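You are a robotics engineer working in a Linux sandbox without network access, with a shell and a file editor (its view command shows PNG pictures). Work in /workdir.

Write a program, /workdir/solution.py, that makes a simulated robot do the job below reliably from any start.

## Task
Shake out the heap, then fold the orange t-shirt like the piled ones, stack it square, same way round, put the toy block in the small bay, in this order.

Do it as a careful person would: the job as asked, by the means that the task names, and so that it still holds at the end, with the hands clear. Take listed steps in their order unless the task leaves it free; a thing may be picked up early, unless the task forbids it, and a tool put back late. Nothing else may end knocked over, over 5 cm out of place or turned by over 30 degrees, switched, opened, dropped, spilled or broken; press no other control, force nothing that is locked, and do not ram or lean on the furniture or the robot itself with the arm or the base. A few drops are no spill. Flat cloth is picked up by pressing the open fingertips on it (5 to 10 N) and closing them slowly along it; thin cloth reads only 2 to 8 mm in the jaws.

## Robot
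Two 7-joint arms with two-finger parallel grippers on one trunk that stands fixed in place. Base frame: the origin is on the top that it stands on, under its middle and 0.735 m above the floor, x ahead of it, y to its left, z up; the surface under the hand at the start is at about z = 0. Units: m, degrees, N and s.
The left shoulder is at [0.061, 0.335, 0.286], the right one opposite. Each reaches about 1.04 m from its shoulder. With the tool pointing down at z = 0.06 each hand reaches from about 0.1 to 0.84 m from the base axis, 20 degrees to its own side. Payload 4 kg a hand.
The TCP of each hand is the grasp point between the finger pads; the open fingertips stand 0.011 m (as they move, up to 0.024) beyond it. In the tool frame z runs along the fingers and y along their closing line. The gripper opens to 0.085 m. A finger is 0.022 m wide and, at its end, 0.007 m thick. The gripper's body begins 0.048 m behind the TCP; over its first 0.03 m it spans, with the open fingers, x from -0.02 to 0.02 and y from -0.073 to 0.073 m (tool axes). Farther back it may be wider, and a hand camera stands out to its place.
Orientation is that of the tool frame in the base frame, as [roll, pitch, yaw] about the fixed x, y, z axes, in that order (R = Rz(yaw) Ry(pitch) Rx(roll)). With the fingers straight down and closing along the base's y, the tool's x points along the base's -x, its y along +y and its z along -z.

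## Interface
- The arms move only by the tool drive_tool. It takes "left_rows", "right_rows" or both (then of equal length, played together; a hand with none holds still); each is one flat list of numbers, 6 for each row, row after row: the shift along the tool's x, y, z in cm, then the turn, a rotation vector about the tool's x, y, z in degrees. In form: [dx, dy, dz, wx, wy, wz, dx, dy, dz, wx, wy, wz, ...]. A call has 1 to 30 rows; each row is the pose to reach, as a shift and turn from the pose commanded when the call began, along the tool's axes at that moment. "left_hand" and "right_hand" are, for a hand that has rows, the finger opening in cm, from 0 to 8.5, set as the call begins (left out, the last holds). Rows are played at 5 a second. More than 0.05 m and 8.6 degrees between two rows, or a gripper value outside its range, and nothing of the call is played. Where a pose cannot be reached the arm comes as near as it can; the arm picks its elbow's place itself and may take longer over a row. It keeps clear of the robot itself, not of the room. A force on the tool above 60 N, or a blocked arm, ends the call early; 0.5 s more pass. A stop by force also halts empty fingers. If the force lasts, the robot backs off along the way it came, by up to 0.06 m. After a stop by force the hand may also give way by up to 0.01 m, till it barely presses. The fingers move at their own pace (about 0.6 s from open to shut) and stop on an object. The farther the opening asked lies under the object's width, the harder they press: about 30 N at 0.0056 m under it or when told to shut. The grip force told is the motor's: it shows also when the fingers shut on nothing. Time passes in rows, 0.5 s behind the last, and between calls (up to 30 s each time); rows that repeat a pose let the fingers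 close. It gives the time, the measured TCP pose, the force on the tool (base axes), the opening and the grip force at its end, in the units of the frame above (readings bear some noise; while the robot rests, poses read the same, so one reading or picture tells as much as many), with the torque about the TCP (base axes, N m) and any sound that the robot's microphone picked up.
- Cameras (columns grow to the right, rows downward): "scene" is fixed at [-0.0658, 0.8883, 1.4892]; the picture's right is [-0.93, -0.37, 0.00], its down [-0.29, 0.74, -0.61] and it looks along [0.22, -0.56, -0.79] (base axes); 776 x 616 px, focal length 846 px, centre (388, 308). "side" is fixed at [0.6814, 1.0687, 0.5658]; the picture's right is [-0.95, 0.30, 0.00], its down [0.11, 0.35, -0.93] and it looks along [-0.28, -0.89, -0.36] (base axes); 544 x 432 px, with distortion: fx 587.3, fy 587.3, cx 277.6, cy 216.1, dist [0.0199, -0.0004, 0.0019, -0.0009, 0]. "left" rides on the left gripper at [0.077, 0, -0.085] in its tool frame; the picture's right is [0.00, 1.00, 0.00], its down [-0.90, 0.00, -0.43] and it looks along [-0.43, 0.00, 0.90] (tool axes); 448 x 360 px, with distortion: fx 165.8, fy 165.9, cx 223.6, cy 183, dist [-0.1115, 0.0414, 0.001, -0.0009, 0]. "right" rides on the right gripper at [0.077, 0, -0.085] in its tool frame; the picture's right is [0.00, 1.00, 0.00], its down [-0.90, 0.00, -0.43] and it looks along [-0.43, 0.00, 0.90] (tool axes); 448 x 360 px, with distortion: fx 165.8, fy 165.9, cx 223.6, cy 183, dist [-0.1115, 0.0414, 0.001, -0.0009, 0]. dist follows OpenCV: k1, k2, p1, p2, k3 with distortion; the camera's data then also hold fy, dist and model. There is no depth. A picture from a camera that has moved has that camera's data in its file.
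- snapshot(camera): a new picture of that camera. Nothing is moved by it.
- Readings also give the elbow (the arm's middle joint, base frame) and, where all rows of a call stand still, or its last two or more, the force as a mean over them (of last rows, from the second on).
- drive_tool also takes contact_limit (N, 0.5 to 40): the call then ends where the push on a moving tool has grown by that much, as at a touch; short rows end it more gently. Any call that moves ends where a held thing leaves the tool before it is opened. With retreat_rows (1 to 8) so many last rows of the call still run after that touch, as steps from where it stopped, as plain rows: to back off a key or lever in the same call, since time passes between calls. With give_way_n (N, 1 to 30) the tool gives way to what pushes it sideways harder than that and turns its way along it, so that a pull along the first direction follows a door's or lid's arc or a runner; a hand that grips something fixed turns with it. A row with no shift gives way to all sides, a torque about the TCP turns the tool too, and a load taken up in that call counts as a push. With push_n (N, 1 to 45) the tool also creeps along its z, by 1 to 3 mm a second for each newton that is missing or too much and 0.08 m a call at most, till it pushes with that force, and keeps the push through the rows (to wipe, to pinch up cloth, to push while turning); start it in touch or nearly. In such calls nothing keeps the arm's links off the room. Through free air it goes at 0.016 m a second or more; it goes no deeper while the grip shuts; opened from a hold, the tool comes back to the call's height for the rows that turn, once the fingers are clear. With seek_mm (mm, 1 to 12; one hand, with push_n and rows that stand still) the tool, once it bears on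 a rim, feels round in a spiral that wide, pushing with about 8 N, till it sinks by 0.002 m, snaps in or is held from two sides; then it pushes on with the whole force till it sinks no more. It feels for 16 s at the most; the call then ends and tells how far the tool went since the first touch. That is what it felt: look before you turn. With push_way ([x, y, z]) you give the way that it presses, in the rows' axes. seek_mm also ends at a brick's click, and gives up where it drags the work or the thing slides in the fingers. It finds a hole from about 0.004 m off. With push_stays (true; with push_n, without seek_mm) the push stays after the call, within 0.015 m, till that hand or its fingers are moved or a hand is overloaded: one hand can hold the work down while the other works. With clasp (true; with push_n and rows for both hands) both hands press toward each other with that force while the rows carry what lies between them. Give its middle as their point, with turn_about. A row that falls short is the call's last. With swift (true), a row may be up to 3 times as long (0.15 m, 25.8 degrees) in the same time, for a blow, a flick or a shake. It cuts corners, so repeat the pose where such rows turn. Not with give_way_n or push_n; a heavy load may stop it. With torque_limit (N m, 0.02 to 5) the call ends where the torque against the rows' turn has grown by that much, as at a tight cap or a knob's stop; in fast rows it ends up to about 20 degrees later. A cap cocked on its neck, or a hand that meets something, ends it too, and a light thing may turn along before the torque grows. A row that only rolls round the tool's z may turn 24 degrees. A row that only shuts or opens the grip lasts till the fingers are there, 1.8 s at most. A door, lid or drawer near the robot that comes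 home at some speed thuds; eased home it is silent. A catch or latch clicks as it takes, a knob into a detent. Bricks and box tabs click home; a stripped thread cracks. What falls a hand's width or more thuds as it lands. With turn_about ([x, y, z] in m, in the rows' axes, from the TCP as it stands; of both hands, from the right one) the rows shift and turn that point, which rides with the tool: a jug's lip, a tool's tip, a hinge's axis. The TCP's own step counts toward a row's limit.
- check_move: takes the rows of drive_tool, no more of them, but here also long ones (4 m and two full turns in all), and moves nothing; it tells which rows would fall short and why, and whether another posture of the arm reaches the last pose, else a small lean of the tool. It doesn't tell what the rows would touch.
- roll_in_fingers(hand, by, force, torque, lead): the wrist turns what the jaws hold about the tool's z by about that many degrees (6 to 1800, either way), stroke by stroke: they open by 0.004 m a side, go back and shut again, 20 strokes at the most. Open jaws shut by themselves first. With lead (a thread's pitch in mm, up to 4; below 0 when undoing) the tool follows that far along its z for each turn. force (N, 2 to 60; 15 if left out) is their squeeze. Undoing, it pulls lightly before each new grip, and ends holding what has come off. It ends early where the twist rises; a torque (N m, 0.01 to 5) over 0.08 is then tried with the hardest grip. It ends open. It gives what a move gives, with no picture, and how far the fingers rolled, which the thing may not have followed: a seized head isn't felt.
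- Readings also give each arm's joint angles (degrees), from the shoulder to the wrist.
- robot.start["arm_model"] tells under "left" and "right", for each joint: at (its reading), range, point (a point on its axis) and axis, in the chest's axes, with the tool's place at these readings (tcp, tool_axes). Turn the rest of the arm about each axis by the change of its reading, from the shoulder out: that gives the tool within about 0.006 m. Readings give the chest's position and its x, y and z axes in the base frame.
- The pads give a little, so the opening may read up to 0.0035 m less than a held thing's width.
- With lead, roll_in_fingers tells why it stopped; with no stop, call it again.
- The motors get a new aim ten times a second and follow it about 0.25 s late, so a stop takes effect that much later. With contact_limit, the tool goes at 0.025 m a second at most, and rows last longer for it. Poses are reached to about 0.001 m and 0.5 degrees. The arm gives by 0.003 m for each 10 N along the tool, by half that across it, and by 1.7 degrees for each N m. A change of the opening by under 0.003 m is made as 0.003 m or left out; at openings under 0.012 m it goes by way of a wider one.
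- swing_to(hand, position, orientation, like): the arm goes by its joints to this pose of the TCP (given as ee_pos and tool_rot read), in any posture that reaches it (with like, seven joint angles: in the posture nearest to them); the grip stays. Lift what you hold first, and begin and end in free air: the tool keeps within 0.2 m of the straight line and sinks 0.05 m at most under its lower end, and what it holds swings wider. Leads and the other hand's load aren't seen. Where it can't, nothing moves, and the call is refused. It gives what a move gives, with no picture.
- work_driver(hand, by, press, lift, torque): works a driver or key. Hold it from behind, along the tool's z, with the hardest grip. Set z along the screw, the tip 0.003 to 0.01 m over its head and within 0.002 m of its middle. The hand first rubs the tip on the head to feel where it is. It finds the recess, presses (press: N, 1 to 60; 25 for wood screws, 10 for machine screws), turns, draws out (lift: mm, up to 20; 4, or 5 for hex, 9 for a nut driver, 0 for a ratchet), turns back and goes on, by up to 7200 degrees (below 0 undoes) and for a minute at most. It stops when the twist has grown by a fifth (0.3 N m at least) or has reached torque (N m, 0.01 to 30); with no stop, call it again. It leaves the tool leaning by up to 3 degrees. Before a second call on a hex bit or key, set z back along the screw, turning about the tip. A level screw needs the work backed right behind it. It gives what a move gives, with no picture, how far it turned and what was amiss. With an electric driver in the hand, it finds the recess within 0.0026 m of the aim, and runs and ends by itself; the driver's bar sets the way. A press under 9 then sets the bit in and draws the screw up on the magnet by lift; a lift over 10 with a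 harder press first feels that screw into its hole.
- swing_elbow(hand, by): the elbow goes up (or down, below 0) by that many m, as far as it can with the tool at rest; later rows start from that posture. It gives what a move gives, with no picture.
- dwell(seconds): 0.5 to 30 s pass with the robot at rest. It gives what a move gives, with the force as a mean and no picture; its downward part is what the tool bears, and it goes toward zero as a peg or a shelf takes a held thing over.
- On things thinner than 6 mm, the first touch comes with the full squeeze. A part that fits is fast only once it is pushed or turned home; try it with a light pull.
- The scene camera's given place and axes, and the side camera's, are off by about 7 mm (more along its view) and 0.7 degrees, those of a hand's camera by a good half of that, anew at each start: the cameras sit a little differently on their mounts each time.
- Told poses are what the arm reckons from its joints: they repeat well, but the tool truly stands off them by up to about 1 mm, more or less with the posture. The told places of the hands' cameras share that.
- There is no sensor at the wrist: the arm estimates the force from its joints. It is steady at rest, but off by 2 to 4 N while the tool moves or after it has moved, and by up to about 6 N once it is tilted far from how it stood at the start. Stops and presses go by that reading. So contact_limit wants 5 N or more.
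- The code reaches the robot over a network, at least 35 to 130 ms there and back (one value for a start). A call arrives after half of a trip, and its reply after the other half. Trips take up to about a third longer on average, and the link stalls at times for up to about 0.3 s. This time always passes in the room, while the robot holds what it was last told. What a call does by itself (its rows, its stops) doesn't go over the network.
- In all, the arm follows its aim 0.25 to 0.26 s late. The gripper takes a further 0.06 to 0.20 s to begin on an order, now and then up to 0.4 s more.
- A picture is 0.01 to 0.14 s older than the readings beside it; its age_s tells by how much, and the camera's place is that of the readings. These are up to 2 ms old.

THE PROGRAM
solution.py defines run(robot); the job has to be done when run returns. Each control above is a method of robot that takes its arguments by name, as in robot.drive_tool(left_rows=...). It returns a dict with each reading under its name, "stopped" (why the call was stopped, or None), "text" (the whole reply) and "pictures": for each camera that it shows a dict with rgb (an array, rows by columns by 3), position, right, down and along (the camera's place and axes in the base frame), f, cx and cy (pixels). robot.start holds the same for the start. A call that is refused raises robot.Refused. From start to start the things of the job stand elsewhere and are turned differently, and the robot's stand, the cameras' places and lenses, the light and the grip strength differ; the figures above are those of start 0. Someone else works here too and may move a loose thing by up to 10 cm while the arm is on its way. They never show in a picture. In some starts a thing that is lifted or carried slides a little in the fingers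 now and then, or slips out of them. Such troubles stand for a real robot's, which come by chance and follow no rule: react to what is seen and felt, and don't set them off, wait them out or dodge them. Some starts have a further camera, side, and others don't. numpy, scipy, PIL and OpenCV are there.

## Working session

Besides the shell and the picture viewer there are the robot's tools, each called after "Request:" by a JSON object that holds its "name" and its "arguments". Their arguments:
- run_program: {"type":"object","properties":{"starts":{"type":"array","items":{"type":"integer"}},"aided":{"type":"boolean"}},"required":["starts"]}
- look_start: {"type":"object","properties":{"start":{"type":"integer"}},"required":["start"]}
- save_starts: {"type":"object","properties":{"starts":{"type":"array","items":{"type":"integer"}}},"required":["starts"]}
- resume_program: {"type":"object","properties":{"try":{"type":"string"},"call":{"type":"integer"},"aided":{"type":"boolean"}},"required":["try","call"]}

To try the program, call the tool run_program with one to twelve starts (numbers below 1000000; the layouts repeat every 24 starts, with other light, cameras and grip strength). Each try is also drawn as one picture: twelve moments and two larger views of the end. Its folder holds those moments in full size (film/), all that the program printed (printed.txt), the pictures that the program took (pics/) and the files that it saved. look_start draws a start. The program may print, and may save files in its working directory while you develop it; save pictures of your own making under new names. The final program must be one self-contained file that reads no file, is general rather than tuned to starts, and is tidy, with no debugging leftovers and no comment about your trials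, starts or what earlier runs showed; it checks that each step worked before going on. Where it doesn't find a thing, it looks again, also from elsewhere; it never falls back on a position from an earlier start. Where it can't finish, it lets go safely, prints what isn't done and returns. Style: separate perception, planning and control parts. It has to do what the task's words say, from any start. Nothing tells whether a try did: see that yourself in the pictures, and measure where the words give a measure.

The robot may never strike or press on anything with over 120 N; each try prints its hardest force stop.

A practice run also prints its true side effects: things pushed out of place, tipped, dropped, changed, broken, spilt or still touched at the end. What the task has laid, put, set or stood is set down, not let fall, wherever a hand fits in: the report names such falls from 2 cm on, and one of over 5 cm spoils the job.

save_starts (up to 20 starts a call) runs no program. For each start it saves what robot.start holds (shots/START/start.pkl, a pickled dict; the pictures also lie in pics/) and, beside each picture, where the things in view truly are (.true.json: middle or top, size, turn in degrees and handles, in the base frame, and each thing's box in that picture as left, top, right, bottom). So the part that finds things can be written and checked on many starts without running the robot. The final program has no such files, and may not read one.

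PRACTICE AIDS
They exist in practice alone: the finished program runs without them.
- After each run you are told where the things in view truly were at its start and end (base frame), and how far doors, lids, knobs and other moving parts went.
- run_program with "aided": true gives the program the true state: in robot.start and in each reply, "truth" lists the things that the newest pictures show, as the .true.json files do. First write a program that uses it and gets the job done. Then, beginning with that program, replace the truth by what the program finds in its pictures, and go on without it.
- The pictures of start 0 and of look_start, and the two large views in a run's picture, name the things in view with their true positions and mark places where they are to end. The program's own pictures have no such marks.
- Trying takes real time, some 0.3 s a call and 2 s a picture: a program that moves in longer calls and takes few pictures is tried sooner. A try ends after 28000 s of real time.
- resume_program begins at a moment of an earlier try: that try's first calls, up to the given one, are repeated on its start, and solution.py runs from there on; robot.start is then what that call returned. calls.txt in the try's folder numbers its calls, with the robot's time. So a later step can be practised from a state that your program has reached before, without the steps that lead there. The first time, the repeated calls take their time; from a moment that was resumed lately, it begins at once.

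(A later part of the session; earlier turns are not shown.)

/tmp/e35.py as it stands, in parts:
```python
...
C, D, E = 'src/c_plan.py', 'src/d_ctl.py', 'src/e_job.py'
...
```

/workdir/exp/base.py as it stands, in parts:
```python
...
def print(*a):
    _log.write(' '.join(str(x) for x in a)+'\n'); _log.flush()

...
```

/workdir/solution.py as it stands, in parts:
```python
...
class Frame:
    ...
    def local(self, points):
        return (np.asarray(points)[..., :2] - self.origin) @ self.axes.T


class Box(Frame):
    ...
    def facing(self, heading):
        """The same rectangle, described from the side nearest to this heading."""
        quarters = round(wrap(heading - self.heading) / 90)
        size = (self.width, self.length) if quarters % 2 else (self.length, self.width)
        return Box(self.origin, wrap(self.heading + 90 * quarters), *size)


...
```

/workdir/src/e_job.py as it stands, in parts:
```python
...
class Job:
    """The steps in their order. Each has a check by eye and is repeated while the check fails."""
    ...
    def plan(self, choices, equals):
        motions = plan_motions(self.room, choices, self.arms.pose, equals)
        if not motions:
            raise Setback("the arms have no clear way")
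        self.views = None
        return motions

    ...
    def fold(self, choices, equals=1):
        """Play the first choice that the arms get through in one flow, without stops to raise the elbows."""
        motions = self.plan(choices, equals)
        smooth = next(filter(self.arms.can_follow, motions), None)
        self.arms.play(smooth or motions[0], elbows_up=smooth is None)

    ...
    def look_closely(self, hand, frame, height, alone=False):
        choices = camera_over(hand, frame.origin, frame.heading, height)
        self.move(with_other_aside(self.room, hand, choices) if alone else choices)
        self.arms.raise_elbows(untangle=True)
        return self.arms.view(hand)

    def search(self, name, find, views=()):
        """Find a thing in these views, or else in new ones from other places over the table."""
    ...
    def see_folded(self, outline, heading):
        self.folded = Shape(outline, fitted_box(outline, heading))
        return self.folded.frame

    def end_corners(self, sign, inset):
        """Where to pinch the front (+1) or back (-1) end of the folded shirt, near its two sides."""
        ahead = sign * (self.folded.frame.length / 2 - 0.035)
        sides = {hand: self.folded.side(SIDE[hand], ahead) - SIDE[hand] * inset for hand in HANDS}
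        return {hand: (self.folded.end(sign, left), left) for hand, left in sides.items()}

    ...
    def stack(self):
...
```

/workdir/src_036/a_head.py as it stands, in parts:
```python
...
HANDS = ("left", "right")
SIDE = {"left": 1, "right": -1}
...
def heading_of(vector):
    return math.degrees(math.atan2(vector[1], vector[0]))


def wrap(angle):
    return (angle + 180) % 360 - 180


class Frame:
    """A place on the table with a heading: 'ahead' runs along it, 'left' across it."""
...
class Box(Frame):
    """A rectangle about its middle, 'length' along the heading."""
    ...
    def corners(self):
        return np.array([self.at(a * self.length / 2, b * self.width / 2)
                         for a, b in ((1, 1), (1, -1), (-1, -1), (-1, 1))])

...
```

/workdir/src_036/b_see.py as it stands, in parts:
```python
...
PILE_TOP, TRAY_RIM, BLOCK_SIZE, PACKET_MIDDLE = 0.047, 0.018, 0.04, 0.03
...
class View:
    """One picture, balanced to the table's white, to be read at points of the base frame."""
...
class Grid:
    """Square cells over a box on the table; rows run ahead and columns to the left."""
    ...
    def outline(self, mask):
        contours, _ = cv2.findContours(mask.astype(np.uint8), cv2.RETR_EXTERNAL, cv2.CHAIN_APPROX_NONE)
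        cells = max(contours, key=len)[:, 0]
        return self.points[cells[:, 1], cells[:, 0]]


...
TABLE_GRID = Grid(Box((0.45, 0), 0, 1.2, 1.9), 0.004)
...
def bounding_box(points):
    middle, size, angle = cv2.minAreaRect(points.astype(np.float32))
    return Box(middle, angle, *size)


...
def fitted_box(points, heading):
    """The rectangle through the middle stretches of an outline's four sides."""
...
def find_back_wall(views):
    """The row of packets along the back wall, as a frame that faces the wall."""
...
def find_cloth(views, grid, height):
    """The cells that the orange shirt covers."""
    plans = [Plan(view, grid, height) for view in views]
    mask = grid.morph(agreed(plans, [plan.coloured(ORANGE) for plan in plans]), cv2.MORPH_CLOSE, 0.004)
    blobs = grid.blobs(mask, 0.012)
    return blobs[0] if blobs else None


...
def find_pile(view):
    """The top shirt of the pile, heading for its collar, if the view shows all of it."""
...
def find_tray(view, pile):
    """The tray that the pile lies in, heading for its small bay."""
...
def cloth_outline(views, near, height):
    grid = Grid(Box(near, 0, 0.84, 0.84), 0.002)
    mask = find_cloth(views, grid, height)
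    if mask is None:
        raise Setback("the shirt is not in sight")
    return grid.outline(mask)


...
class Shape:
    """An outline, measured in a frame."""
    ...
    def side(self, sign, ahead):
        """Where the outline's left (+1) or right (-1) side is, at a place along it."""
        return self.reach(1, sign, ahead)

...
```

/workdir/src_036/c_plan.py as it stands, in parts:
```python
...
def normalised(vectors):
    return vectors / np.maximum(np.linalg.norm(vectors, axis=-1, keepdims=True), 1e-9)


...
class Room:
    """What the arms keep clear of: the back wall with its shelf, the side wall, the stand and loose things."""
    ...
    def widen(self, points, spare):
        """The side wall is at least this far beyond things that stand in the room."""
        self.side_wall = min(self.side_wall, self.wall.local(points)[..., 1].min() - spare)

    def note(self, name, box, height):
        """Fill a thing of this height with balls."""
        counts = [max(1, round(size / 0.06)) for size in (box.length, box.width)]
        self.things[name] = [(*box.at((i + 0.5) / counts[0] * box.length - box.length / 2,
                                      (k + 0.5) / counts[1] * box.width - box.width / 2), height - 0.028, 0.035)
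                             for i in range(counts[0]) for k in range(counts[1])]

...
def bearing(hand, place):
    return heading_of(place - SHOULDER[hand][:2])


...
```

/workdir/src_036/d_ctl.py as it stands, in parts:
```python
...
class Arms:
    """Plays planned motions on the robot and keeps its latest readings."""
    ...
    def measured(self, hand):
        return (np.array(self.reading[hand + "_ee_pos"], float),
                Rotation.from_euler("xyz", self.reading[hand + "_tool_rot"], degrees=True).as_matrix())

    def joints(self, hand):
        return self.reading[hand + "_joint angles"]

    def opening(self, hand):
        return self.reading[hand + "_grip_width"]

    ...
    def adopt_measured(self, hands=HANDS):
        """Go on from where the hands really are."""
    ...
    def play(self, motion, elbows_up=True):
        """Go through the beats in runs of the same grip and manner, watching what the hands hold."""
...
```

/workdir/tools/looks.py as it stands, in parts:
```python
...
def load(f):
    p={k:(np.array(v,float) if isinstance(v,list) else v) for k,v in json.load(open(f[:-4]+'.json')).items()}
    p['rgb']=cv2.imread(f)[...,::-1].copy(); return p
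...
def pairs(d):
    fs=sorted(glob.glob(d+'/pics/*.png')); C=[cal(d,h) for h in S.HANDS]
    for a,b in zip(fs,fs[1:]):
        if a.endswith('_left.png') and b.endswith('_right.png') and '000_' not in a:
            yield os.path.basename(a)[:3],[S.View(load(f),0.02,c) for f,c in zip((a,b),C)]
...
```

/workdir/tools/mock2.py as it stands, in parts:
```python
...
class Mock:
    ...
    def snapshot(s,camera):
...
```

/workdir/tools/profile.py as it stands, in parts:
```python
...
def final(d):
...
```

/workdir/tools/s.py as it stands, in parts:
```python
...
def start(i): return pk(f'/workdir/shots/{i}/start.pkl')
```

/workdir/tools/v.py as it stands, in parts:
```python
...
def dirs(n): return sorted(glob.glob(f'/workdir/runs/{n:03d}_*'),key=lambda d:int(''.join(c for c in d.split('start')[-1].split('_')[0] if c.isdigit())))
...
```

```bash
cd /workdir && cat > tools/stripw.py <<'E'
"""python -m tools.stripw RUN..: widths of the strip and the packet on the table (clean runs), against the end"""
from tools.looks import *
import pickle
R=pickle.load(open('out/profile.pkl','rb')); A=[]
for r in sys.argv[1:]:
  for d in dirs(int(r)):
    shapes=[]
    for name,V in list(pairs(d))[1:]:
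        m=S.find_cloth(V,S.TABLE_GRID,0.005)
        if m is None: continue
        c=S.bounding_box(S.TABLE_GRID.points[m]).origin; h=S.heading_of(V[0].position-V[1].position)-90
        shapes.append((name,V,c,h,S.bounding_box(S.TABLE_GRID.points[m])))
    strip=[s for s in shapes if min(s[4].length,s[4].width)<0.225 and max(s[4].length,s[4].width)>0.33][-1]
    pack=[s for s in shapes if max(s[4].length,s[4].width)<0.27 and s[0]>strip[0]][0]
    o=S.cloth_outline(strip[1],strip[2],0.008); b=strip[4]; hh=b.heading if b.length>b.width else b.heading+90
    if abs(S.wrap(hh-strip[3]))>90: hh+=180
    B=S.fitted_box(o,hh); sh=S.Shape(o,B); w=[1000*(sh.side(1,a)-sh.side(-1,a)) for a in B.length/2-np.array([0.025,0.08,0.13,0.18,0.23,0.28,0.33,0.36])]
    o=S.cloth_outline(pack[1],pack[2],0.012); B2=S.fitted_box(o,B.heading); sh=S.Shape(o,B2); w2=[1000*(sh.side(1,a)-sh.side(-1,a)) for a in B2.length/2-np.array([0.02,0.05,0.11,0.165])]
    f=R[d][:7]+R[d][7:]; row=np.r_[w,w2,f[[0,1,3,5]]]; A.append(row)
    if len(sys.argv)<3: print(d[-4:],' '.join('%4.0f'%x for x in row))
A=np.array(A); np.save('out/stripw.npy',A)
print('     strip hem -> shoulder (8) | packet fold -> collar (4) | on pile fold -> collar (4)')
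print('mean',' '.join('%5.0f'%x for x in A.mean(0))); print('sd  ',' '.join('%5.1f'%x for x in A.std(0)))
print('corr with end shoulder width',' '.join('%5.2f'%np.corrcoef(x,A[:,-1])[0,1] for x in A.T))
print('corr with end flare         ',' '.join('%5.2f'%np.corrcoef(x,A[:,-1]-A[:,-3])[0,1] for x in A.T))
E
python -m tools.stripw 035 036 037 038
```

```text
     strip hem -> shoulder (8) | packet fold -> collar (4) | on pile fold -> collar (4)
mean   151   160   163   165   165   163   163   161   171   170   170   164   171   170   180   188
sd     5.6   6.5   7.4   7.8   8.1   8.4   8.6   9.1   6.3   6.1   6.9   8.0   7.5   7.9   8.9   8.9
corr with end shoulder width  0.34  0.39  0.30  0.37  0.38  0.40  0.37  0.43  0.54  0.53  0.48  0.46  0.41  0.46  0.78  1.00
corr with end flare           0.08  0.03 -0.09 -0.17 -0.18 -0.18 -0.14 -0.12 -0.15 -0.17 -0.13 -0.11 -0.38 -0.43  0.09  0.60
```

```bash
cd /workdir && python - <<'E'
import sys; sys.argv=['x']
from tools.profile import *
n=0; bad=[]
for r in (36,37,38):
    for d in dirs(r):
        P,top,o=final(d); B=S.fitted_box(o,P.heading); loc=B.local(o); pl=P.local(o); mb=S.bounding_box(o).facing(P.heading)
        stick=1000*max(loc[:,0].max()-B.length/2,loc[:,1].max()-B.width/2,-loc[:,0].min()-B.length/2,-loc[:,1].min()-B.width/2)
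        edge=1000*np.abs([pl[:,0].max()-.229/2,pl[:,1].max()-.189/2,-pl[:,0].min()-.229/2,-pl[:,1].min()-.189/2]).max()
        size=1000*max(abs(mb.length-.229),abs(mb.width-.189)); n+=1
        same=open(d+'/solution.py').read()==open('solution.py').read()
        if stick>13 or edge>20 or size>20 or not same: print(r,d[-4:],'stick %.1f edge %.1f size %.1f'%(stick,edge,size),'same file',same)
        if stick>15 or edge>25 or size>25: bad.append(d[-4:])
print(n,'tries; over a limit:',bad)
E
grep -nE "open\(|pickle|imwrite|truth|TODO|debug" solution.py; python -m py_compile solution.py && echo compiles; python -m tools.blockmoves 038 | cut -c1-170
```

```text
36 6343 stick 16.2 edge 7.5 size 6.7 same file True
36 6411 stick 13.2 edge 8.5 size 5.0 same file True
36 6607 stick 16.2 edge 12.5 size 14.4 same file True
38 6936 stick 15.9 edge 9.5 size 16.9 same file True
38 6962 stick 15.1 edge 13.5 size 18.0 same file True
36 tries; over a limit: ['6343', '6607', '6936', '6962']
compiles
6919 046(15,146) 065(14,146) 134(22,150) 137(22,148) 154(297,9) 158(297,10) | snaps [86, 88, 103, 108, 111, 126, 130, 143] 143
6936 039(345,273) 058(345,273) 075(346,273) 091(346,273) 104(346,273) 133(348,271) 141(346,269) | snaps [71, 81, 82, 84, 101, 106, 113, 130] 130
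6962 010(301,301) 017(301,301) 075(300,303) 128(301,298) 134(300,299) | snaps [72, 81, 82, 84, 99, 103, 108, 131] 131
6987 012(391,461) 019(391,461) 040(388,462) 054(388,462) 069(389,463) 083(388,459) 096(388,460) 122(389,463) 126(385,462) | snaps [66, 75, 76, 78, 91, 97, 101, 117] 117
7014 041(384,290) 061(384,290) 078(384,291) 094(384,291) 107(385,291) 132(385,290) 135(386,286) | snaps [74, 84, 85, 87, 102, 106, 109, 123] 123
7042 066(360,557) 069(362,556) 086(361,557) 100(361,551) 113(361,557) 138(363,556) 143(362,558) | snaps [81, 91, 92, 94, 108, 113, 117, 133] 133
7069 012(387,252) 018(388,252) 036(388,253) 047(387,254) 064(388,256) 077(388,255) 089(389,255) 117(389,256) 123(388,256) | snaps [61, 70, 71, 74, 89, 94, 99, 115] 115
7095 038(386,368) 058(386,368) 077(386,368) 091(386,368) 104(386,369) 132(385,367) 137(386,365) | snaps [73, 83, 84, 86, 101, 107, 112, 130] 130
7120 034(373,563) 052(372,563) 069(372,564) 083(372,564) 097(373,565) 124(374,561) 128(372,561) | snaps [66, 77, 78, 80, 94, 100, 104, 120] 120
7145 012(337,237) 021(336,237) 046(336,239) 063(336,238) 081(336,240) 096(337,240) 109(337,241) 136(338,238) 144(334,238) | snaps [104, 109, 112, 115, 116, 117, 118, 134]
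7173 013(356,398) 077(355,402) 132(358,400) 136(357,400) 152(378,73) 155(380,74) | snaps [84, 86, 100, 106, 110, 124, 127, 142] 142
7199 034(298,579) 045(297,579) 062(299,580) 093(299,580) 120(300,578) 124(301,579) | snaps [60, 72, 73, 75, 89, 94, 98, 114] 114
```

```bash
cd /workdir && ls -t exp | head -30; cat build.sh; cat exp/vary0.py; wc -l exp/dbg.py; for n in 6936 6962; do echo $n; sed -n '78,103p' runs/038_start$n/calls.txt | tr '\n' ';'; echo; done; ls runs | tail -5; ls -d runs/*resum* 2>/dev/null | tail -3
```

```text
dbg.py
vary34.py
vary32.py
vary31.py
vary30.py
vary29.py
vary28.py
vary27.py
vary26.py
vary25.py
vary24.py
vary23.py
vary22.py
dry2.py
rooms.py
dry.py
vary19.py
vary18.py
vary17.py
vary0.py
vary16.py
vary11.py
vary10.py
job5.py
base.py
e4.py
e3.py
e2.py
e1.py
#!/bin/bash
cd /workdir; cat src/a_head.py src/b_see.py src/c_plan.py src/d_ctl.py src/e_job.py "$@" > solution.py

def VARY(k): pass
114 exp/dbg.py
6936
78 183.8 s drive_tool;79 185.8 s swing_to;80 188.1 s drive_tool;81 188.2 s snapshot;82 188.4 s snapshot;83 191.1 s drive_tool;84 191.2 s snapshot;85 191.6 s check_move;86 194.4 s drive_tool;87 196.9 s drive_tool;88 198.2 s drive_tool;89 200.8 s drive_tool;90 203.2 s drive_tool;91 205.6 s drive_tool;92 207.8 s drive_tool;93 210.0 s drive_tool;94 213.0 s drive_tool;95 215.6 s swing_to;96 217.9 s drive_tool;97 220.8 s drive_tool;98 223.1 s drive_tool;99 225.5 s swing_to;100 228.1 s drive_tool;101 228.2 s snapshot;102 229.2 s drive_tool;103 232.1 s drive_tool;
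6962
78 175.5 s drive_tool;79 177.3 s drive_tool;80 180.3 s drive_tool;81 180.4 s snapshot;82 180.5 s snapshot;83 183.2 s drive_tool;84 183.3 s snapshot;85 183.7 s check_move;86 186.5 s drive_tool;87 189.0 s drive_tool;88 190.2 s drive_tool;89 192.8 s drive_tool;90 196.1 s drive_tool;91 198.4 s drive_tool;92 200.9 s drive_tool;93 202.9 s drive_tool;94 206.0 s swing_to;95 208.9 s drive_tool;96 210.9 s drive_tool;97 212.9 s drive_tool;98 215.0 s drive_tool;99 215.1 s snapshot;100 216.0 s drive_tool;101 218.4 s drive_tool;102 220.9 s drive_tool;103 221.0 s snapshot;
038_start7095
038_start7120
038_start7145
038_start7173
038_start7199
```

```bash
cd /workdir && cat exp/dbg.py; cat exp/vary34.py; for n in 6936 6962; do ls runs/038_start$n/pics | tail -14 | tr '\n' ' '; echo; done
```

```text
# ================= practice wrapper (not part of the final program)
import os, re, pickle, time, traceback
_log = open('log.txt', 'w')
def log(*a):
    _log.write(' '.join(str(x) for x in a) + '\n'); _log.flush()
np.set_printoptions(precision=3, suppress=True, linewidth=200)

class Tap:
    def __init__(s, robot):
        s.r = robot; s.start = robot.start; s.Refused = robot.Refused; s.tag = 'x'; s.truth = {}; s.n = 0; s.note(robot.start); s.used = {}
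    def note(s, r):
        t = r.get('truth') or []
        for th in (t.get('things', t) if isinstance(t, dict) else t):
            old = s.truth.get(th['name']); s.truth[th['name']] = th
            if old and 'centre' in th and 'orange' not in th['name'] and np.abs(np.subtract(old['centre'], th['centre'])).max() > 0.003: log('  MOVED', th['name'], old['centre'], th['centre'], th.get('yaw'), th.get('tilt'))
            if 'orange' in th['name'] and (not old or old['centre'] != th['centre']): log('  truth', th['centre'], th['own_corners'], th['neck'], th['lies_open'], th['top_z'], th.get('corners'))
    def snapshot(s, camera):
        r = s.r.snapshot(camera=camera); s.n += 1; s.note(r); key = (s.tag, camera); s.used[key] = k = s.used.get(key, -1) + 1
        name = '%s%s_%s' % (s.tag, 'abcdefghijklmnopqrstuvwxyz'[k % 26] if k else '', camera); log('   #%d snap' % s.n, name)
        pickle.dump(r['pictures'][camera], open(name + '.pkl', 'wb')); return r
    def __getattr__(s, name):
        def call(**k):
            t = time.time()
            try: r = getattr(s.r, name)(**k)
            except s.Refused as e: log('   REFUSED', name, {a: b for a, b in k.items() if 'rows' not in a}, str(e)[:300]); raise
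            s.n += 1
            log('   #%d' % s.n, name, len(k.get('left_rows', [])) // 6, {a: (round(b, 3) if isinstance(b, float) else b) for a, b in k.items() if 'rows' not in a}, 't', r.get('time_s'), 'real %.0f' % (time.time() - t), r.get('stopped'))
            if 'left_ee_pos' in r:
                for h in HANDS: log('     ', h[0], r[h + '_ee_pos'], r[h + '_contact_force'], 'w', r[h + '_grip_width'], r[h + '_gripper_force'], np.round(r[h + '_joint angles']).astype(int))
            if name == 'check_move': log('      check', r['text'][:200].replace('\n', ' ')); return r
            extra = [l for l in r['text'].split('\n') if l and not l.startswith(('left_', 'right_', 'time_s', 'chest')) and 'joints allow' not in l]
            if extra: log('      !', extra)
            return r
        return call

def F(f): return 'None' if f is None else '%s %.1f' % (f.origin, f.heading) + (' %.3f x %.3f' % (f.length, f.width) if hasattr(f, 'length') else '')

def explain(room, motion):
    g = globals(); real = g['penalty']; out = []
    names = 'far near j6 j7 az j2 straight flip shelf back side table pole fixed'.split()
    for k, b in enumerate(motion):
        B = {}; row = []
        for h in HANDS:
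            got = []; g['penalty'] = lambda x: (got.append(float(np.max(x))), real(x))[1]
            B[h] = room.posture(h, b.ways[h][None])[0][0]; g['penalty'] = real
            row += ['%s.%s %.3f' % (h[0], n, v) for n, v in zip(names, got) if v > 0.008]
        d = np.linalg.norm(B['left'][:, None] - B['right'], axis=2) - RADII[:, None] - RADII
        if d.min() < 0.012: row.append('pair%s %.3f' % (list(map(int, np.unravel_index(d.argmin(), d.shape))), d.min()))
        if row: out.append('%d%s:' % (k, '*' if b.grip == 0 else '') + ' '.join(row))
    if out: log('     ?', ' | '.join(out))

_plan_motions, _run, TAP = plan_motions, run, None
def plan_motions(room, choices, start, reluctance):
    motions = _plan_motions(room, choices, start, reluctance); log(TAP.tag, 'strain 0', 'choices', len(choices), 'clear', len(motions)); return motions
_play = Arms.play
def play(arms, motion, elbows_up=True):
    if JOB and JOB[0].room: explain(JOB[0].room, motion)
    for h in HANDS: log('    ', h[0], ' '.join('%d:%d,%d' % (b.ways[h][3], *np.rint(b.ways[h][4:])) + ('*' if b.grip == 0 else '') for b in motion))
    log('     elbows_up', elbows_up, 'alone' if len({b.hands for b in motion if b.grip is not None}) > 1 and TAP.tag == 'side' else ''); return _play(arms, motion, elbows_up)
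Arms.play = play
JOB = []; _init = Job.__init__
def init(job, robot): _init(job, robot); JOB[:] = [job]
Job.__init__ = init

TAGS = dict(survey='sv', spread='spread', is_spread='s1', fold_side='side', is_narrow='s3', fold_in_half='half', is_halved='s4',
            stack='stack', is_stacked='s5', put_block_away='block', is_tidy='s6')
def traced(name):
    inner = getattr(Job, name)
    def outer(job, *a):
        outer_tag = TAP.tag; TAP.tag = TAGS[name]; t0 = time.process_time()
        try: r = inner(job, *a)
        except Setback as e: log('SETBACK', name, e); raise
        T = TAP.truth; note = ''
        if name == 'survey':
            note = ['cal', *(1000 * job.arms.offsets[h] for h in HANDS), 'wall', F(job.room.wall), 'side %.3f' % (job.room.wall.at(0, job.room.side_wall)[1]), 'block', F(job.block), 'pile', F(job.pile), 'tray', F(job.tray), 'laid', F(job.laid)]
        if name == 'is_spread' and job.shirt: s = job.shirt; note = [F(s.frame), 'w %.3f len %.3f' % (s.width, s.length), 'twist %.0f' % wrap(s.frame.heading - job.sleeves.frame.heading), job.sleeves.apart, job.sleeves.shoulders_out, s.frame.local(list(job.sleeves.tips.values())).ravel()]
        if name == 'is_narrow': note = [job.shirt.cuff(1), job.shirt.cuff(-1), 'hem %.3f %.3f' % (job.shirt.side(1, -.025), job.shirt.side(-1, -.025))]
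        if name in ('is_halved', 'is_stacked') and job.folded and (name == 'is_halved' or job.on_pile):
            loc = job.folded.local; b = job.folded.frame; note = [F(b), 'all', np.ptp(loc, axis=0), 'widths', np.array([np.ptp(loc[abs(loc[:, 0] - a * b.length) < 0.005, 1]) if (abs(loc[:, 0] - a * b.length) < 0.005).any() else 0 for a in np.linspace(-0.42, 0.42, 6)])]
            if name == 'is_stacked': note += ['off', job.pile.local(b.origin), '%.1f' % wrap(b.heading - job.pile.heading)]
        if name == 'stack' and 'folded teal t-shirt' not in T: note = ['pile true', F(job.pile)]
        if name == 'put_block_away': note = [F(job.block), job.in_bay]
        if name in ('survey', 'stack') and 'folded teal t-shirt' in T:
            t = T['folded teal t-shirt']; P = Frame(t['centre'], t['yaw'] + 90); note = list(note) + ['pile true', F(P), 'pile err', P.local(job.pile.origin), '%.1f' % wrap(job.pile.heading - P.heading), 'bay err', job.bay().origin - T['small bay']['top'][:2]]
        log('=', name, r, *note, 'cpu %.1f' % (time.process_time() - t0)); TAP.tag = outer_tag; return r
    setattr(Job, name, outer)
for _name in TAGS: traced(_name)

def named(name, tag):
    inner = globals()[name]
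    def outer(*a):
        if TAP.tag == 'spread': TAP.tag = tag
        return inner(*a)
    globals()[name] = outer
for _n, _t in (('shake_out', 'heap'), ('open_collar', 'flap'), ('close_collar', 'close'), ('shake_again', 'again')): named(_n, _t)

_drive = Arms.drive
def drive(arms, paths, **o):
    n = _drive(arms, paths, **o); log('      off', *(np.round(1000 * (arms.measured(h)[0] - arms.aim[h][0]), 1) for h in HANDS), *(['BALK', n, len(paths)] if n < len(paths) else [])); return n
Arms.drive = drive

_stays = Job.block_stays
def stays(job, view, leeway):
    before = job.block; r = _stays(job, view, leeway); t = TAP.truth.get('toy block', {})
    log('= stays', r, F(before), '->', F(job.block), 'true', t.get('centre'), t.get('yaw')); return r
Job.block_stays = stays

def run(robot):
    global TAP
    m = re.search(r'start(\d+)', os.getcwd()); number = int(m.group(1)) if m else 0
    TAP = Tap(robot); VARY(number // 24 % 12); log('tune', {k: v for k, v in globals().items() if k.startswith(('STACK_', 'CREASES', 'HEM_', 'SEAM_'))})
    try: _run(TAP)
    except Exception: log('CRASH', traceback.format_exc()); print('crash')

def VARY(k):
    global STACK_INSET, STACK_Z, STACK_OPEN, HEM_TRAVEL
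    STACK_INSET, STACK_Z, STACK_OPEN, HEM_TRAVEL = [(0.012, 0.001, 0.05, 0.355), (0.010, 0.003, 0.042, 0.355), (0.017, 0.001, 0.056, 0.335)][k % 3]
104_left.json 104_left.png 105_right.json 105_right.png 107_right.json 107_right.png 127_right.json 127_right.png 133_right.json 133_right.png 141_right.json 141_right.png 160_right.json 160_right.png 
103_left.json 103_left.png 104_right.json 104_right.png 106_right.json 106_right.png 124_right.json 124_right.png 128_right.json 128_right.png 134_right.json 134_right.png 160_right.json 160_right.png 
```

```bash
cd /workdir && cat > tools/prestack.py <<'E'
"""python -m tools.prestack RUN:start..: the state just before the stacking, for resumed experiments (exp/states.py)"""
from tools.looks import *
out={}
for a in sys.argv[1:]:
    r,n=a.split(':'); d='runs/%03d_start%s'%(int(r),n); C={h:cal(d,h) for h in S.HANDS}
    first=[S.View(load(f),0.0853,C[f.split('_')[-1][:-4]]) if f.endswith(('left.png','right.png')) else S.View(load(f)) for f in sorted(glob.glob(d+'/pics/000_*.png'))]
    ps=list(pairs(d)); wall=S.find_back_wall(first+ps[0][1]); shapes=[]
    for name,V in ps[1:]:
        m=S.find_cloth(V,S.TABLE_GRID,0.005)
        if m is not None: shapes.append((name,V,S.bounding_box(S.TABLE_GRID.points[m]),S.heading_of(V[0].position-V[1].position)-90))
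    name,V,b,h=[s for s in shapes if max(s[2].length,s[2].width)<0.27][-1]
    o=S.cloth_outline(V,b.origin,0.012)
    f=[f for f in sorted(glob.glob(d+'/pics/*_right.png')) if os.path.basename(f)[:3]>'%03d'%(int(name)+1)][0]
    v=S.View(load(f),0.02,C['right']); P=S.find_pile(v); T=S.find_tray(v,P)
    calls=[l.split() for l in open(d+'/calls.txt').read().strip().split('\n')]
    k=[int(c[0]) for c in calls if c[-1]=='check_move'][-1]
    while calls[k-1][-1] in ('check_move','snapshot'): k-=1
    B=lambda b:(b.origin.round(4).tolist(),round(b.heading,2),round(b.length,4),round(b.width,4))
    out[int(n)]=dict(cal={h:C[h].round(5).tolist() for h in C},wall=(wall.origin.round(4).tolist(),round(wall.heading,2)),outline=o.round(4).tolist(),heading=round(h,1),pile=B(P),tray=B(T))
    print(os.path.basename(d),'call',k,'packet',B(S.fitted_box(o,h)),'pile',B(P))
open('exp/states.py','w').write('\nSTATES = %r\n'%out)
E
python -m tools.prestack 38:6936 38:6962 37:6780 37:6677 38:7095 38:7145 37:6625 37:6652
cat > exp/carry.py <<'E'

# ================= practice wrapper (not part of the final program)
import os, re, pickle
np.set_printoptions(precision=0, suppress=True, linewidth=200)
def state_of(robot):
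    p = np.array(robot.start['right_ee_pos'][:2]); m = re.search(r'start(\d+)', os.getcwd())
    return STATES[int(m.group(1))] if m else min(STATES.values(), key=lambda s: np.linalg.norm(p - s['pile'][0]))

def run(robot):
    st = state_of(robot)
    arms = Arms.__new__(Arms); arms.robot, arms.reading = robot, robot.start; arms.pose, arms.aim, arms.holding = {}, {}, ()
    for hand in HANDS:
        arms.pose[hand] = np.array([0, 0, 0, bearing(hand, arms.measured(hand)[0][:2]) - SIDE[hand] * arms.joints(hand)[6], 0, 0])
    arms.adopt_measured(); arms.offsets = {h: np.array(st['cal'][h]) for h in HANDS}
    job = Job.__new__(Job); job.arms, job.troubles, job.views = arms, (Setback, robot.Refused), None
    job.pile, job.tray = Box(*st['pile']), Box(*st['tray']); job.on_pile = False
    job.room = Room(Frame(*st['wall']), np.array([0.42, -0.18])); job.room.widen(job.pile.origin, 0.16); job.room.widen(job.tray.corners(), 0.045)
    job.room.note('tray', job.tray, TRAY_RIM)
    job.see_folded(np.array(st['outline']), st['heading'])
    inner = arms.drive; t0 = robot.start['time_s']
    def drive(rows, **o):
        n = inner(rows, **o)
        if WATCH:
            r = robot.snapshot(camera='scene'); t = r.get('truth') or []
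            for th in (t.get('things', t) if isinstance(t, dict) else t):
                if 'orange' in th['name']:
                    c = np.array(th['own_corners']); ax = normalised(arms.pose['left'][:2] - arms.pose['right'][:2]); mid = (arms.pose['left'][:2] + arms.pose['right'][:2]) / 2
                    print('%.1f z %.0f' % (arms.reading['time_s'] - t0, 1000 * arms.pose['left'][2]), 'lat', 1000 * (c[:, :2] - mid) @ ax, 'neck %.0f' % (1000 * (np.array(th['neck'][:2]) - mid) @ ax), 'z', 1000 * c[:, 2], 'w', np.array([1e4 * arms.opening(h) for h in HANDS]))
        return n
    arms.drive = drive
    CARRY(job)
    arms.drive = inner; t1 = arms.reading['time_s']
    job.on_pile = True; job.room.note('pile', job.pile, PILE_TOP + 0.025)
    view = job.look_closely('right', job.pile, 0.3, alone=True); P = job.pile
    g = Grid(Box(P.origin, P.heading, .36, .36), 0.001); o = g.outline(find_cloth([view], g, 0.062)); B = fitted_box(o, P.heading); loc = B.local(o); sh = Shape(o, P)
    ST = [-0.09, -0.06, -0.03, 0, 0.03, 0.06, 0.08]; L = np.array([sh.side(1, a) for a in ST]); R = np.array([-sh.side(-1, a) for a in ST])
    print('T %.0f' % (t1 - t0), 'L', 1000 * L, 'R', 1000 * R, 'W', 1000 * (L + R), 'stick', 1000 * np.array([loc[:, 0].max() - B.length / 2, loc[:, 1].max() - B.width / 2, -loc[:, 0].min() - B.length / 2, -loc[:, 1].min() - B.width / 2]),
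          'ends', 1000 * np.array([sh.local[:, 0].min(), sh.local[:, 0].max()]))
    pickle.dump((view.camera, st['cal']['right'], st['pile']), open('end.pkl', 'wb'))
E
cat > exp/c0.py <<'E'

WATCH = True
def CARRY(job):
    job.fold(stack(job.folded.frame, job.end_corners(1, 0.024), job.pile, 0))
E
./build.sh exp/states.py exp/carry.py exp/c0.py
```

```text
038_start6936 call 83 packet ([0.247, -0.0131], 19.75, np.float64(0.1945), np.float64(0.1697)) pile ([0.4121, -0.4206], 8.76, np.float64(0.2087), np.float64(0.1721))
038_start6962 call 83 packet ([0.2804, -0.0533], 12.52, np.float64(0.1975), np.float64(0.1746)) pile ([0.3678, -0.4819], 9.55, np.float64(0.2076), np.float64(0.1714))Traceback (most recent call last):
  File "<frozen runpy>", line 203, in _run_module_as_main
  File "<frozen runpy>", line 88, in _run_code
  File "/workdir/tools/prestack.py", line 14, in <module>
    v=S.View(load(f),0.02,C['right']); P=S.find_pile(v); T=S.find_tray(v,P)
                                                           ~~~~~~~~~~~^^^^^
  File "src", line 296, in find_tray
AttributeError: 'NoneType' object has no attribute 'origin'
cat: exp/states.py: No such file or directory
```

```bash
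cd /workdir && python - <<'E'
p='tools/prestack.py'; s=open(p).read()
s=s.replace("""    f=[f for f in sorted(glob.glob(d+'/pics/*_right.png')) if os.path.basename(f)[:3]>'%03d'%(int(name)+1)][0]
    v=S.View(load(f),0.02,C['right']); P=S.find_pile(v); T=S.find_tray(v,P)
""","""    for f in [f for f in sorted(glob.glob(d+'/pics/*_right.png')) if os.path.basename(f)[:3]>'%03d'%(int(name)+1)]:
        v=S.View(load(f),0.02,C['right']); P=S.find_pile(v); print('  ',os.path.basename(f),P is not None)
        if P: break
    T=S.find_tray(v,P)
""").replace("round(b.length,4),round(b.width,4)","round(float(b.length),4),round(float(b.width),4)")
open(p,'w').write(s)
E
python -m tools.prestack 38:6936 38:6962 37:6780 37:6677 38:7095 38:7145 37:6625 37:6652 && ./build.sh exp/states.py exp/carry.py exp/c0.py
```

```text
   107_right.png True
038_start6936 call 83 packet ([0.247, -0.0131], 19.75, 0.1945, 0.1697) pile ([0.4121, -0.4206], 8.76, 0.2087, 0.1721)
   106_right.png True
038_start6962 call 83 packet ([0.2804, -0.0533], 12.52, 0.1975, 0.1746) pile ([0.3678, -0.4819], 9.55, 0.2076, 0.1714)
   150_right.png FalseTraceback (most recent call last):
  File "<frozen runpy>", line 203, in _run_module_as_main
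  File "<frozen runpy>", line 88, in _run_code
  File "/workdir/tools/prestack.py", line 16, in <module>
    T=S.find_tray(v,P)
  File "src", line 296, in find_tray
AttributeError: 'NoneType' object has no attribute 'origin'
```

```bash
cd /workdir && python - <<'E'
p='tools/prestack.py'; s=open(p).read()
s=s.replace("name,V,b,h=[s for s in shapes if max(s[2].length,s[2].width)<0.27][-1]","name,V,b,h=[s for s in shapes if max(s[2].length,s[2].width)<0.27 and s[0]>'060'][0]")
open(p,'w').write(s)
E
python -m tools.prestack 38:6936 38:6962 37:6780 37:6677 38:7095 38:7145 37:6625 37:6652 | grep call && ./build.sh exp/states.py exp/carry.py exp/c0.py && python -m py_compile solution.py
```

```text
038_start6936 call 83 packet ([0.247, -0.0131], 19.75, 0.1945, 0.1697) pile ([0.4121, -0.4206], 8.76, 0.2087, 0.1721)
038_start6962 call 83 packet ([0.2804, -0.0533], 12.52, 0.1975, 0.1746) pile ([0.3678, -0.4819], 9.55, 0.2076, 0.1714)
037_start6780 call 82 packet ([0.3138, 0.0649], 18.47, 0.1932, 0.1663) pile ([0.3784, -0.3635], -12.25, 0.2104, 0.1724)
037_start6677 call 76 packet ([0.2989, 0.0497], 34.24, 0.1999, 0.1738) pile ([0.4187, -0.3498], -19.09, 0.208, 0.1716)
038_start7095 call 85 packet ([0.2676, 0.0511], 21.88, 0.1982, 0.1743) pile ([0.4087, -0.3617], 0.13, 0.21, 0.1711)
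038_start7145 call 88 packet ([0.2802, -0.0427], 25.45, 0.1917, 0.1774) pile ([0.3417, -0.566], -1.82, 0.2113, 0.171)
037_start6625 call 81 packet ([0.2489, 0.0911], -5.84, 0.1902, 0.1704) pile ([0.3975, -0.3405], 14.49, 0.2078, 0.1718)
037_start6652 call 83 packet ([0.2742, 0.1419], 21.95, 0.1993, 0.1636) pile ([0.4133, -0.2582], 15.73, 0.2079, 0.1716)
```

Request:
{"name": "resume_program", "arguments": {"try": "038_start6936", "call": 83, "aided": true}}

```text
start 6936: the program ran to its end; ended at 228 s after 26 calls; force stops 0; side effects: none; picture: runs/039_start6936/film.png
truly, at the start (base frame, m): orange t-shirt middle [0.646, -0.04, 0.032], its own corners (two of the hem, then the upper outer ends) [[0.567, -0.034, 0.001], [0.64, -0.036, 0.001], [0.682, -0.145, 0.001], [0.602, 0.043, 0.001]], the middle of its top edge [0.726, -0.074, 0.005], 21% lying open; toy block middle [0.347, 0.271, 0.02], turned -72.0 degrees; small bay top [0.247, -0.442, 0.005], turned -83.0 degrees; folded teal t-shirt middle [0.415, -0.418, 0.036], turned -82.0 degrees; folded blue t-shirt middle [0.429, -0.42, 0.015], turned -85.0 degrees; memory tray middle [0.385, -0.425, 0.009], turned -83.0 degrees
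truly, at the end (base frame, m): orange t-shirt middle [0.412, -0.42, 0.061], its own corners (two of the hem, then the upper outer ends) [[0.503, -0.37, 0.054], [0.513, -0.446, 0.06], [0.469, -0.377, 0.063], [0.447, -0.462, 0.07]], the middle of its top edge [0.515, -0.4, 0.053], 26% lying open; toy block middle [0.347, 0.271, 0.02], turned -72.0 degrees; small bay top [0.247, -0.442, 0.005], turned -83.0 degrees; folded teal t-shirt middle [0.415, -0.418, 0.036], turned -82.0 degrees; folded blue t-shirt middle [0.429, -0.42, 0.015], turned -85.0 degrees; memory tray middle [0.385, -0.425, 0.009], turned -83.0 degrees
3.2 z 150 lat [ 50.  31.  90. -21.] neck 35 z [ 6.  2. 16.  5.] w [400. 403.]
5.2 z 3 lat [ 30.   8.  62. -52.] neck 11 z [ 5.  2. 15.  5.] w [400. 403.]
6.6 z 3 lat [ 32.   4.  60. -54.] neck 9 z [ 7.  2. 17.  5.] w [72. 61.]
9.2 z 248 lat [ 44. -19.  55. -55.] neck 5 z [ 64.  70. 136. 154.] w [72. 56.]
12.6 z 277 lat [ 49. -21.  54. -49.] neck 8 z [ 91.  98. 162. 172.] w [67. 56.]
14.9 z 277 lat [ 35. -38.  41. -45.] neck 11 z [ 96.  92. 147. 173.] w [67. 56.]
18.1 z 186 lat [ 34. -36.  36. -43.] neck 10 z [41. 36. 59. 90.] w [67. 56.]
20.4 z 65 lat [ 40. -36.  36. -46.] neck 9 z [54. 62. 64. 71.] w [67. 56.]
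22.9 z 107 lat [ 41. -35.  38. -44.] neck 10 z [54. 60. 63. 70.] w [248. 248.]
T 23 L [86. 82. 86. 91. 98. 98. 98.] R [ 84.  84.  87.  90.  94. 102. 103.] W [170. 166. 173. 181. 192. 200. 201.] stick [ 9.  7.  4. 14.] ends [-105.  117.]
```

Request:
{"name": "resume_program", "arguments": {"try": "038_start6962", "call": 83, "aided": true}}

```text
start 6962: the program ran to its end; ended at 218 s after 24 calls; force stops 0; side effects: none; picture: runs/040_start6962/film.png
truly, at the start (base frame, m): orange t-shirt middle [0.666, 0.065, 0.032], its own corners (two of the hem, then the upper outer ends) [[0.588, 0.055, 0.001], [0.659, 0.068, 0.001], [0.722, -0.031, 0.001], [0.606, 0.137, 0.001]], the middle of its top edge [0.752, 0.048, 0.005], 21% lying open; toy block middle [0.301, 0.299, 0.02], turned -73.0 degrees; small bay top [0.204, -0.505, 0.005], turned -83.0 degrees; folded teal t-shirt middle [0.372, -0.479, 0.036], turned -81.0 degrees; folded blue t-shirt middle [0.386, -0.48, 0.015], turned -84.0 degrees; memory tray middle [0.342, -0.487, 0.009], turned -83.0 degrees; blue towel middle [0.677, -0.417, 0.01], its own corners [[0.546, -0.601, 0.001], [0.767, -0.64, 0.001], [0.752, -0.189, 0.001], [0.578, -0.227, 0.001]], 59% lying open
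truly, at the end (base frame, m): orange t-shirt middle [0.368, -0.482, 0.062], its own corners (two of the hem, then the upper outer ends) [[0.455, -0.437, 0.06], [0.471, -0.527, 0.057], [0.429, -0.451, 0.071], [0.418, -0.512, 0.064]], the middle of its top edge [0.471, -0.455, 0.052], 27% lying open; toy block middle [0.301, 0.299, 0.02], turned -73.0 degrees; small bay top [0.204, -0.505, 0.005], turned -83.0 degrees; folded teal t-shirt middle [0.372, -0.479, 0.036], turned -81.0 degrees; folded blue t-shirt middle [0.386, -0.48, 0.015], turned -84.0 degrees; memory tray middle [0.342, -0.487, 0.009], turned -83.0 degrees; blue towel middle [0.677, -0.417, 0.01], its own corners [[0.546, -0.601, 0.001], [0.767, -0.64, 0.001], [0.752, -0.189, 0.001], [0.578, -0.227, 0.001]], 59% lying open
3.1 z 150 lat [ 41.   1.  79. -29.] neck 29 z [ 4.  5. 18.  5.] w [403. 400.]
5.0 z 3 lat [ 22. -17.  52. -58.] neck 9 z [ 4.  5. 18.  5.] w [408. 400.]
6.3 z 3 lat [ 23. -21.  52. -59.] neck 7 z [ 4.  6. 19.  5.] w [75. 88.]
9.8 z 280 lat [ 45. -39.  44. -46.] neck 6 z [ 93. 103. 158. 155.] w [68. 68.]
12.6 z 280 lat [ 32. -61.  26. -41.] neck 5 z [ 97.  98. 141. 156.] w [68. 68.]
15.1 z 188 lat [ 26. -53.  22. -35.] neck 12 z [49. 43. 63. 78.] w [68. 68.]
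17.6 z 65 lat [ 29. -61.  20. -39.] neck 10 z [63. 58. 72. 64.] w [68. 68.]
20.5 z 107 lat [ 31. -61.  21. -38.] neck 11 z [60. 57. 71. 64.] w [247. 247.]
T 20 L [93. 88. 82. 84. 97. 97. 97.] R [ 84.  85.  91.  93. 105. 108. 109.] W [177. 173. 173. 177. 202. 205. 206.] stick [11.  8.  2. 13.] ends [-107.  115.]
```

```bash
cd /workdir && python -m tools.flare 27 28 29 30 31 32 33 34 2>/dev/null > /tmp/fl.txt; head -3 /tmp/fl.txt; python - <<'E'
import re,numpy as np
A=[]
for l in open('/tmp/fl.txt'):
    m=re.search(r'table (\d+) \[(.*?)\] \| pile (\d+) \[(.*?)\] turn (\S+) t (\d+) swings (\d+)',l)
    if not m: continue
    b=np.array(m[2].split(),float); a=np.array(m[4].split(),float)
    A.append((a[4:].mean()-b[:2].mean(),float(m[6]),float(m[7]),abs(float(m[5])),b[:2].mean()))
A=np.array(A); A=A[(A[:,0]>-15)&(A[:,0]<50)]; print(len(A),A.mean(0).round(1),A.std(0).round(1))
for k,n in ((1,'t'),(2,'swings'),(3,'turn'),(4,'w0')): print(n,'%.2f'%np.corrcoef(A[:,0],A[:,k])[0,1],'slope %.2f'%np.polyfit(A[:,k],A[:,0],1)[0])
for t in np.unique(A[:,1]): s=A[A[:,1]==t,0]; print(t,len(s),s.mean().round(1))
E
```

```text
4079 strip 401 [134 144 152 157 156 147] | table 213 [168 166 166 154 153 126] | pile 240 [164 178 173 178 181 167] turn -52 t 14 swings 0
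4082 strip 413 [148 158 157 157 158 156] | table 208 [165 165 164 166 165 152] | pile 226 [162 161 171 179 186 191] turn -23 t 14 swings 0
4120 strip 417 [166 184 188 188 185 178] | table 222 [187 192 189 183 174 156] | pile 241 [195 204 211 212 220 207] turn -33 t 15 swings 0
65 [ 19.9  14.3   0.   29.  166.2] [12.8  1.3  0.  15.8  8.5]
t 0.01 slope 0.10
 ** On entry to DLASCL parameter number  4 had an illegal value
 ** On entry to DLASCL parameter number  4 had an illegal value
 ** On entry to DLASCL parameter number  4 had an illegal value
 ** On entry to DLASCL parameter number  4 had an illegal value
 ** On entry to DLASCL parameter number  5 had an illegal value
 ** On entry to DLASCL parameter number  4 had an illegal value
numpy/lib/_function_base_impl.py:3065: RuntimeWarning: invalid value encountered in divide
  c /= stddev[:, None]
numpy/lib/_function_base_impl.py:3066: RuntimeWarning: invalid value encountered in divide
  c /= stddev[None, :]
numpy/lib/_polynomial_impl.py:674: RuntimeWarning: invalid value encountered in divide
  lhs /= scale
Traceback (most recent call last):
  File "<stdin>", line 9, in <module>
numpy.linalg.LinAlgError: SVD did not converge in Linear Least Squares
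```

```bash
cd /workdir && cat > exp/c1.py <<'E'

WATCH = False
def CARRY(job):
    arms = job.arms
    motions = job.plan(stack(job.folded.frame, job.end_corners(1, 0.024), job.pile, 0), 1)
    motion = next(filter(arms.can_follow, motions), motions[0])
    a = next(k for k, b in enumerate(motion) if b.grip == 0) + 1; b = next(k for k, b in enumerate(motion) if k >= a and b.grip)
    arms.play(motion[:a], elbows_up=False); t = arms.reading['time_s']
    rows = [beat.ways for beat in motion[a:b]]
    n = arms.drive(rows, swift=True)
    print('rows', n, len(rows), 'time %.1f' % (arms.reading['time_s'] - t), 'w', arms.opening('left'), arms.opening('right'))
    arms.play(motion[a + n:], elbows_up=False)
E
./build.sh exp/states.py exp/carry.py exp/c1.py
```

```text
(no output)
```

Request:
{"name": "resume_program", "arguments": {"try": "038_start6962", "call": 83}}

```text
start 6962: the program ran to its end; ended at 211 s after 12 calls; force stops 0; side effects: none; picture: runs/041_start6962/film.png
truly, at the start (base frame, m): orange t-shirt middle [0.666, 0.065, 0.032], its own corners (two of the hem, then the upper outer ends) [[0.588, 0.055, 0.001], [0.659, 0.068, 0.001], [0.722, -0.031, 0.001], [0.606, 0.137, 0.001]], the middle of its top edge [0.752, 0.048, 0.005], 21% lying open; toy block middle [0.301, 0.299, 0.02], turned -73.0 degrees; small bay top [0.204, -0.505, 0.005], turned -83.0 degrees; folded teal t-shirt middle [0.372, -0.479, 0.036], turned -81.0 degrees; folded blue t-shirt middle [0.386, -0.48, 0.015], turned -84.0 degrees; memory tray middle [0.342, -0.487, 0.009], turned -83.0 degrees; blue towel middle [0.677, -0.417, 0.01], its own corners [[0.546, -0.601, 0.001], [0.767, -0.64, 0.001], [0.752, -0.189, 0.001], [0.578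, -0.227, 0.001]], 59% lying open
truly, at the end (base frame, m): orange t-shirt middle [0.367, -0.482, 0.061], its own corners (two of the hem, then the upper outer ends) [[0.454, -0.435, 0.068], [0.471, -0.531, 0.055], [0.425, -0.447, 0.061], [0.416, -0.519, 0.062]], the middle of its top edge [0.473, -0.457, 0.055], 27% lying open; toy block middle [0.301, 0.299, 0.02], turned -73.0 degrees; small bay top [0.204, -0.505, 0.005], turned -83.0 degrees; folded teal t-shirt middle [0.372, -0.479, 0.036], turned -81.0 degrees; folded blue t-shirt middle [0.386, -0.48, 0.015], turned -84.0 degrees; memory tray middle [0.342, -0.487, 0.009], turned -83.0 degrees; blue towel middle [0.677, -0.417, 0.01], its own corners [[0.546, -0.601, 0.001], [0.767, -0.64, 0.001], [0.752, -0.189, 0.001], [0.578, -0.227, 0.001]], 59% lying open
rows 17 17 time 5.6 w 0.0068 0.0068
T 15 L [95. 87. 84. 84. 97. 97. 97.] R [ 84.  86.  90. 100. 106. 108. 109.] W [179. 173. 174. 184. 203. 205. 206.] stick [14.  8.  1. 10.] ends [-107.  120.]
```

Request:
{"name": "resume_program", "arguments": {"try": "038_start6936", "call": 83}}

```text
start 6936: the program ran to its end; ended at 219 s after 12 calls; force stops 0; side effects: none; picture: runs/042_start6936/film.png
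truly, at the start (base frame, m): orange t-shirt middle [0.646, -0.04, 0.032], its own corners (two of the hem, then the upper outer ends) [[0.567, -0.034, 0.001], [0.64, -0.036, 0.001], [0.682, -0.145, 0.001], [0.602, 0.043, 0.001]], the middle of its top edge [0.726, -0.074, 0.005], 21% lying open; toy block middle [0.347, 0.271, 0.02], turned -72.0 degrees; small bay top [0.247, -0.442, 0.005], turned -83.0 degrees; folded teal t-shirt middle [0.415, -0.418, 0.036], turned -82.0 degrees; folded blue t-shirt middle [0.429, -0.42, 0.015], turned -85.0 degrees; memory tray middle [0.385, -0.425, 0.009], turned -83.0 degrees
truly, at the end (base frame, m): orange t-shirt middle [0.413, -0.422, 0.06], its own corners (two of the hem, then the upper outer ends) [[0.504, -0.373, 0.053], [0.514, -0.45, 0.057], [0.475, -0.384, 0.062], [0.448, -0.465, 0.069]], the middle of its top edge [0.516, -0.399, 0.051], 26% lying open; toy block middle [0.347, 0.271, 0.02], turned -72.0 degrees; small bay top [0.247, -0.442, 0.005], turned -83.0 degrees; folded teal t-shirt middle [0.415, -0.418, 0.036], turned -82.0 degrees; folded blue t-shirt middle [0.429, -0.42, 0.015], turned -85.0 degrees; memory tray middle [0.385, -0.425, 0.009], turned -83.0 degrees
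rows 17 17 time 5.6 w 0.0072 0.0056
T 15 L [86. 84. 84. 96. 99. 98. 98.] R [ 83.  83.  87.  90.  94. 106. 107.] W [169. 167. 171. 186. 193. 204. 205.] stick [10.  6.  3. 15.] ends [-105.  119.]
```

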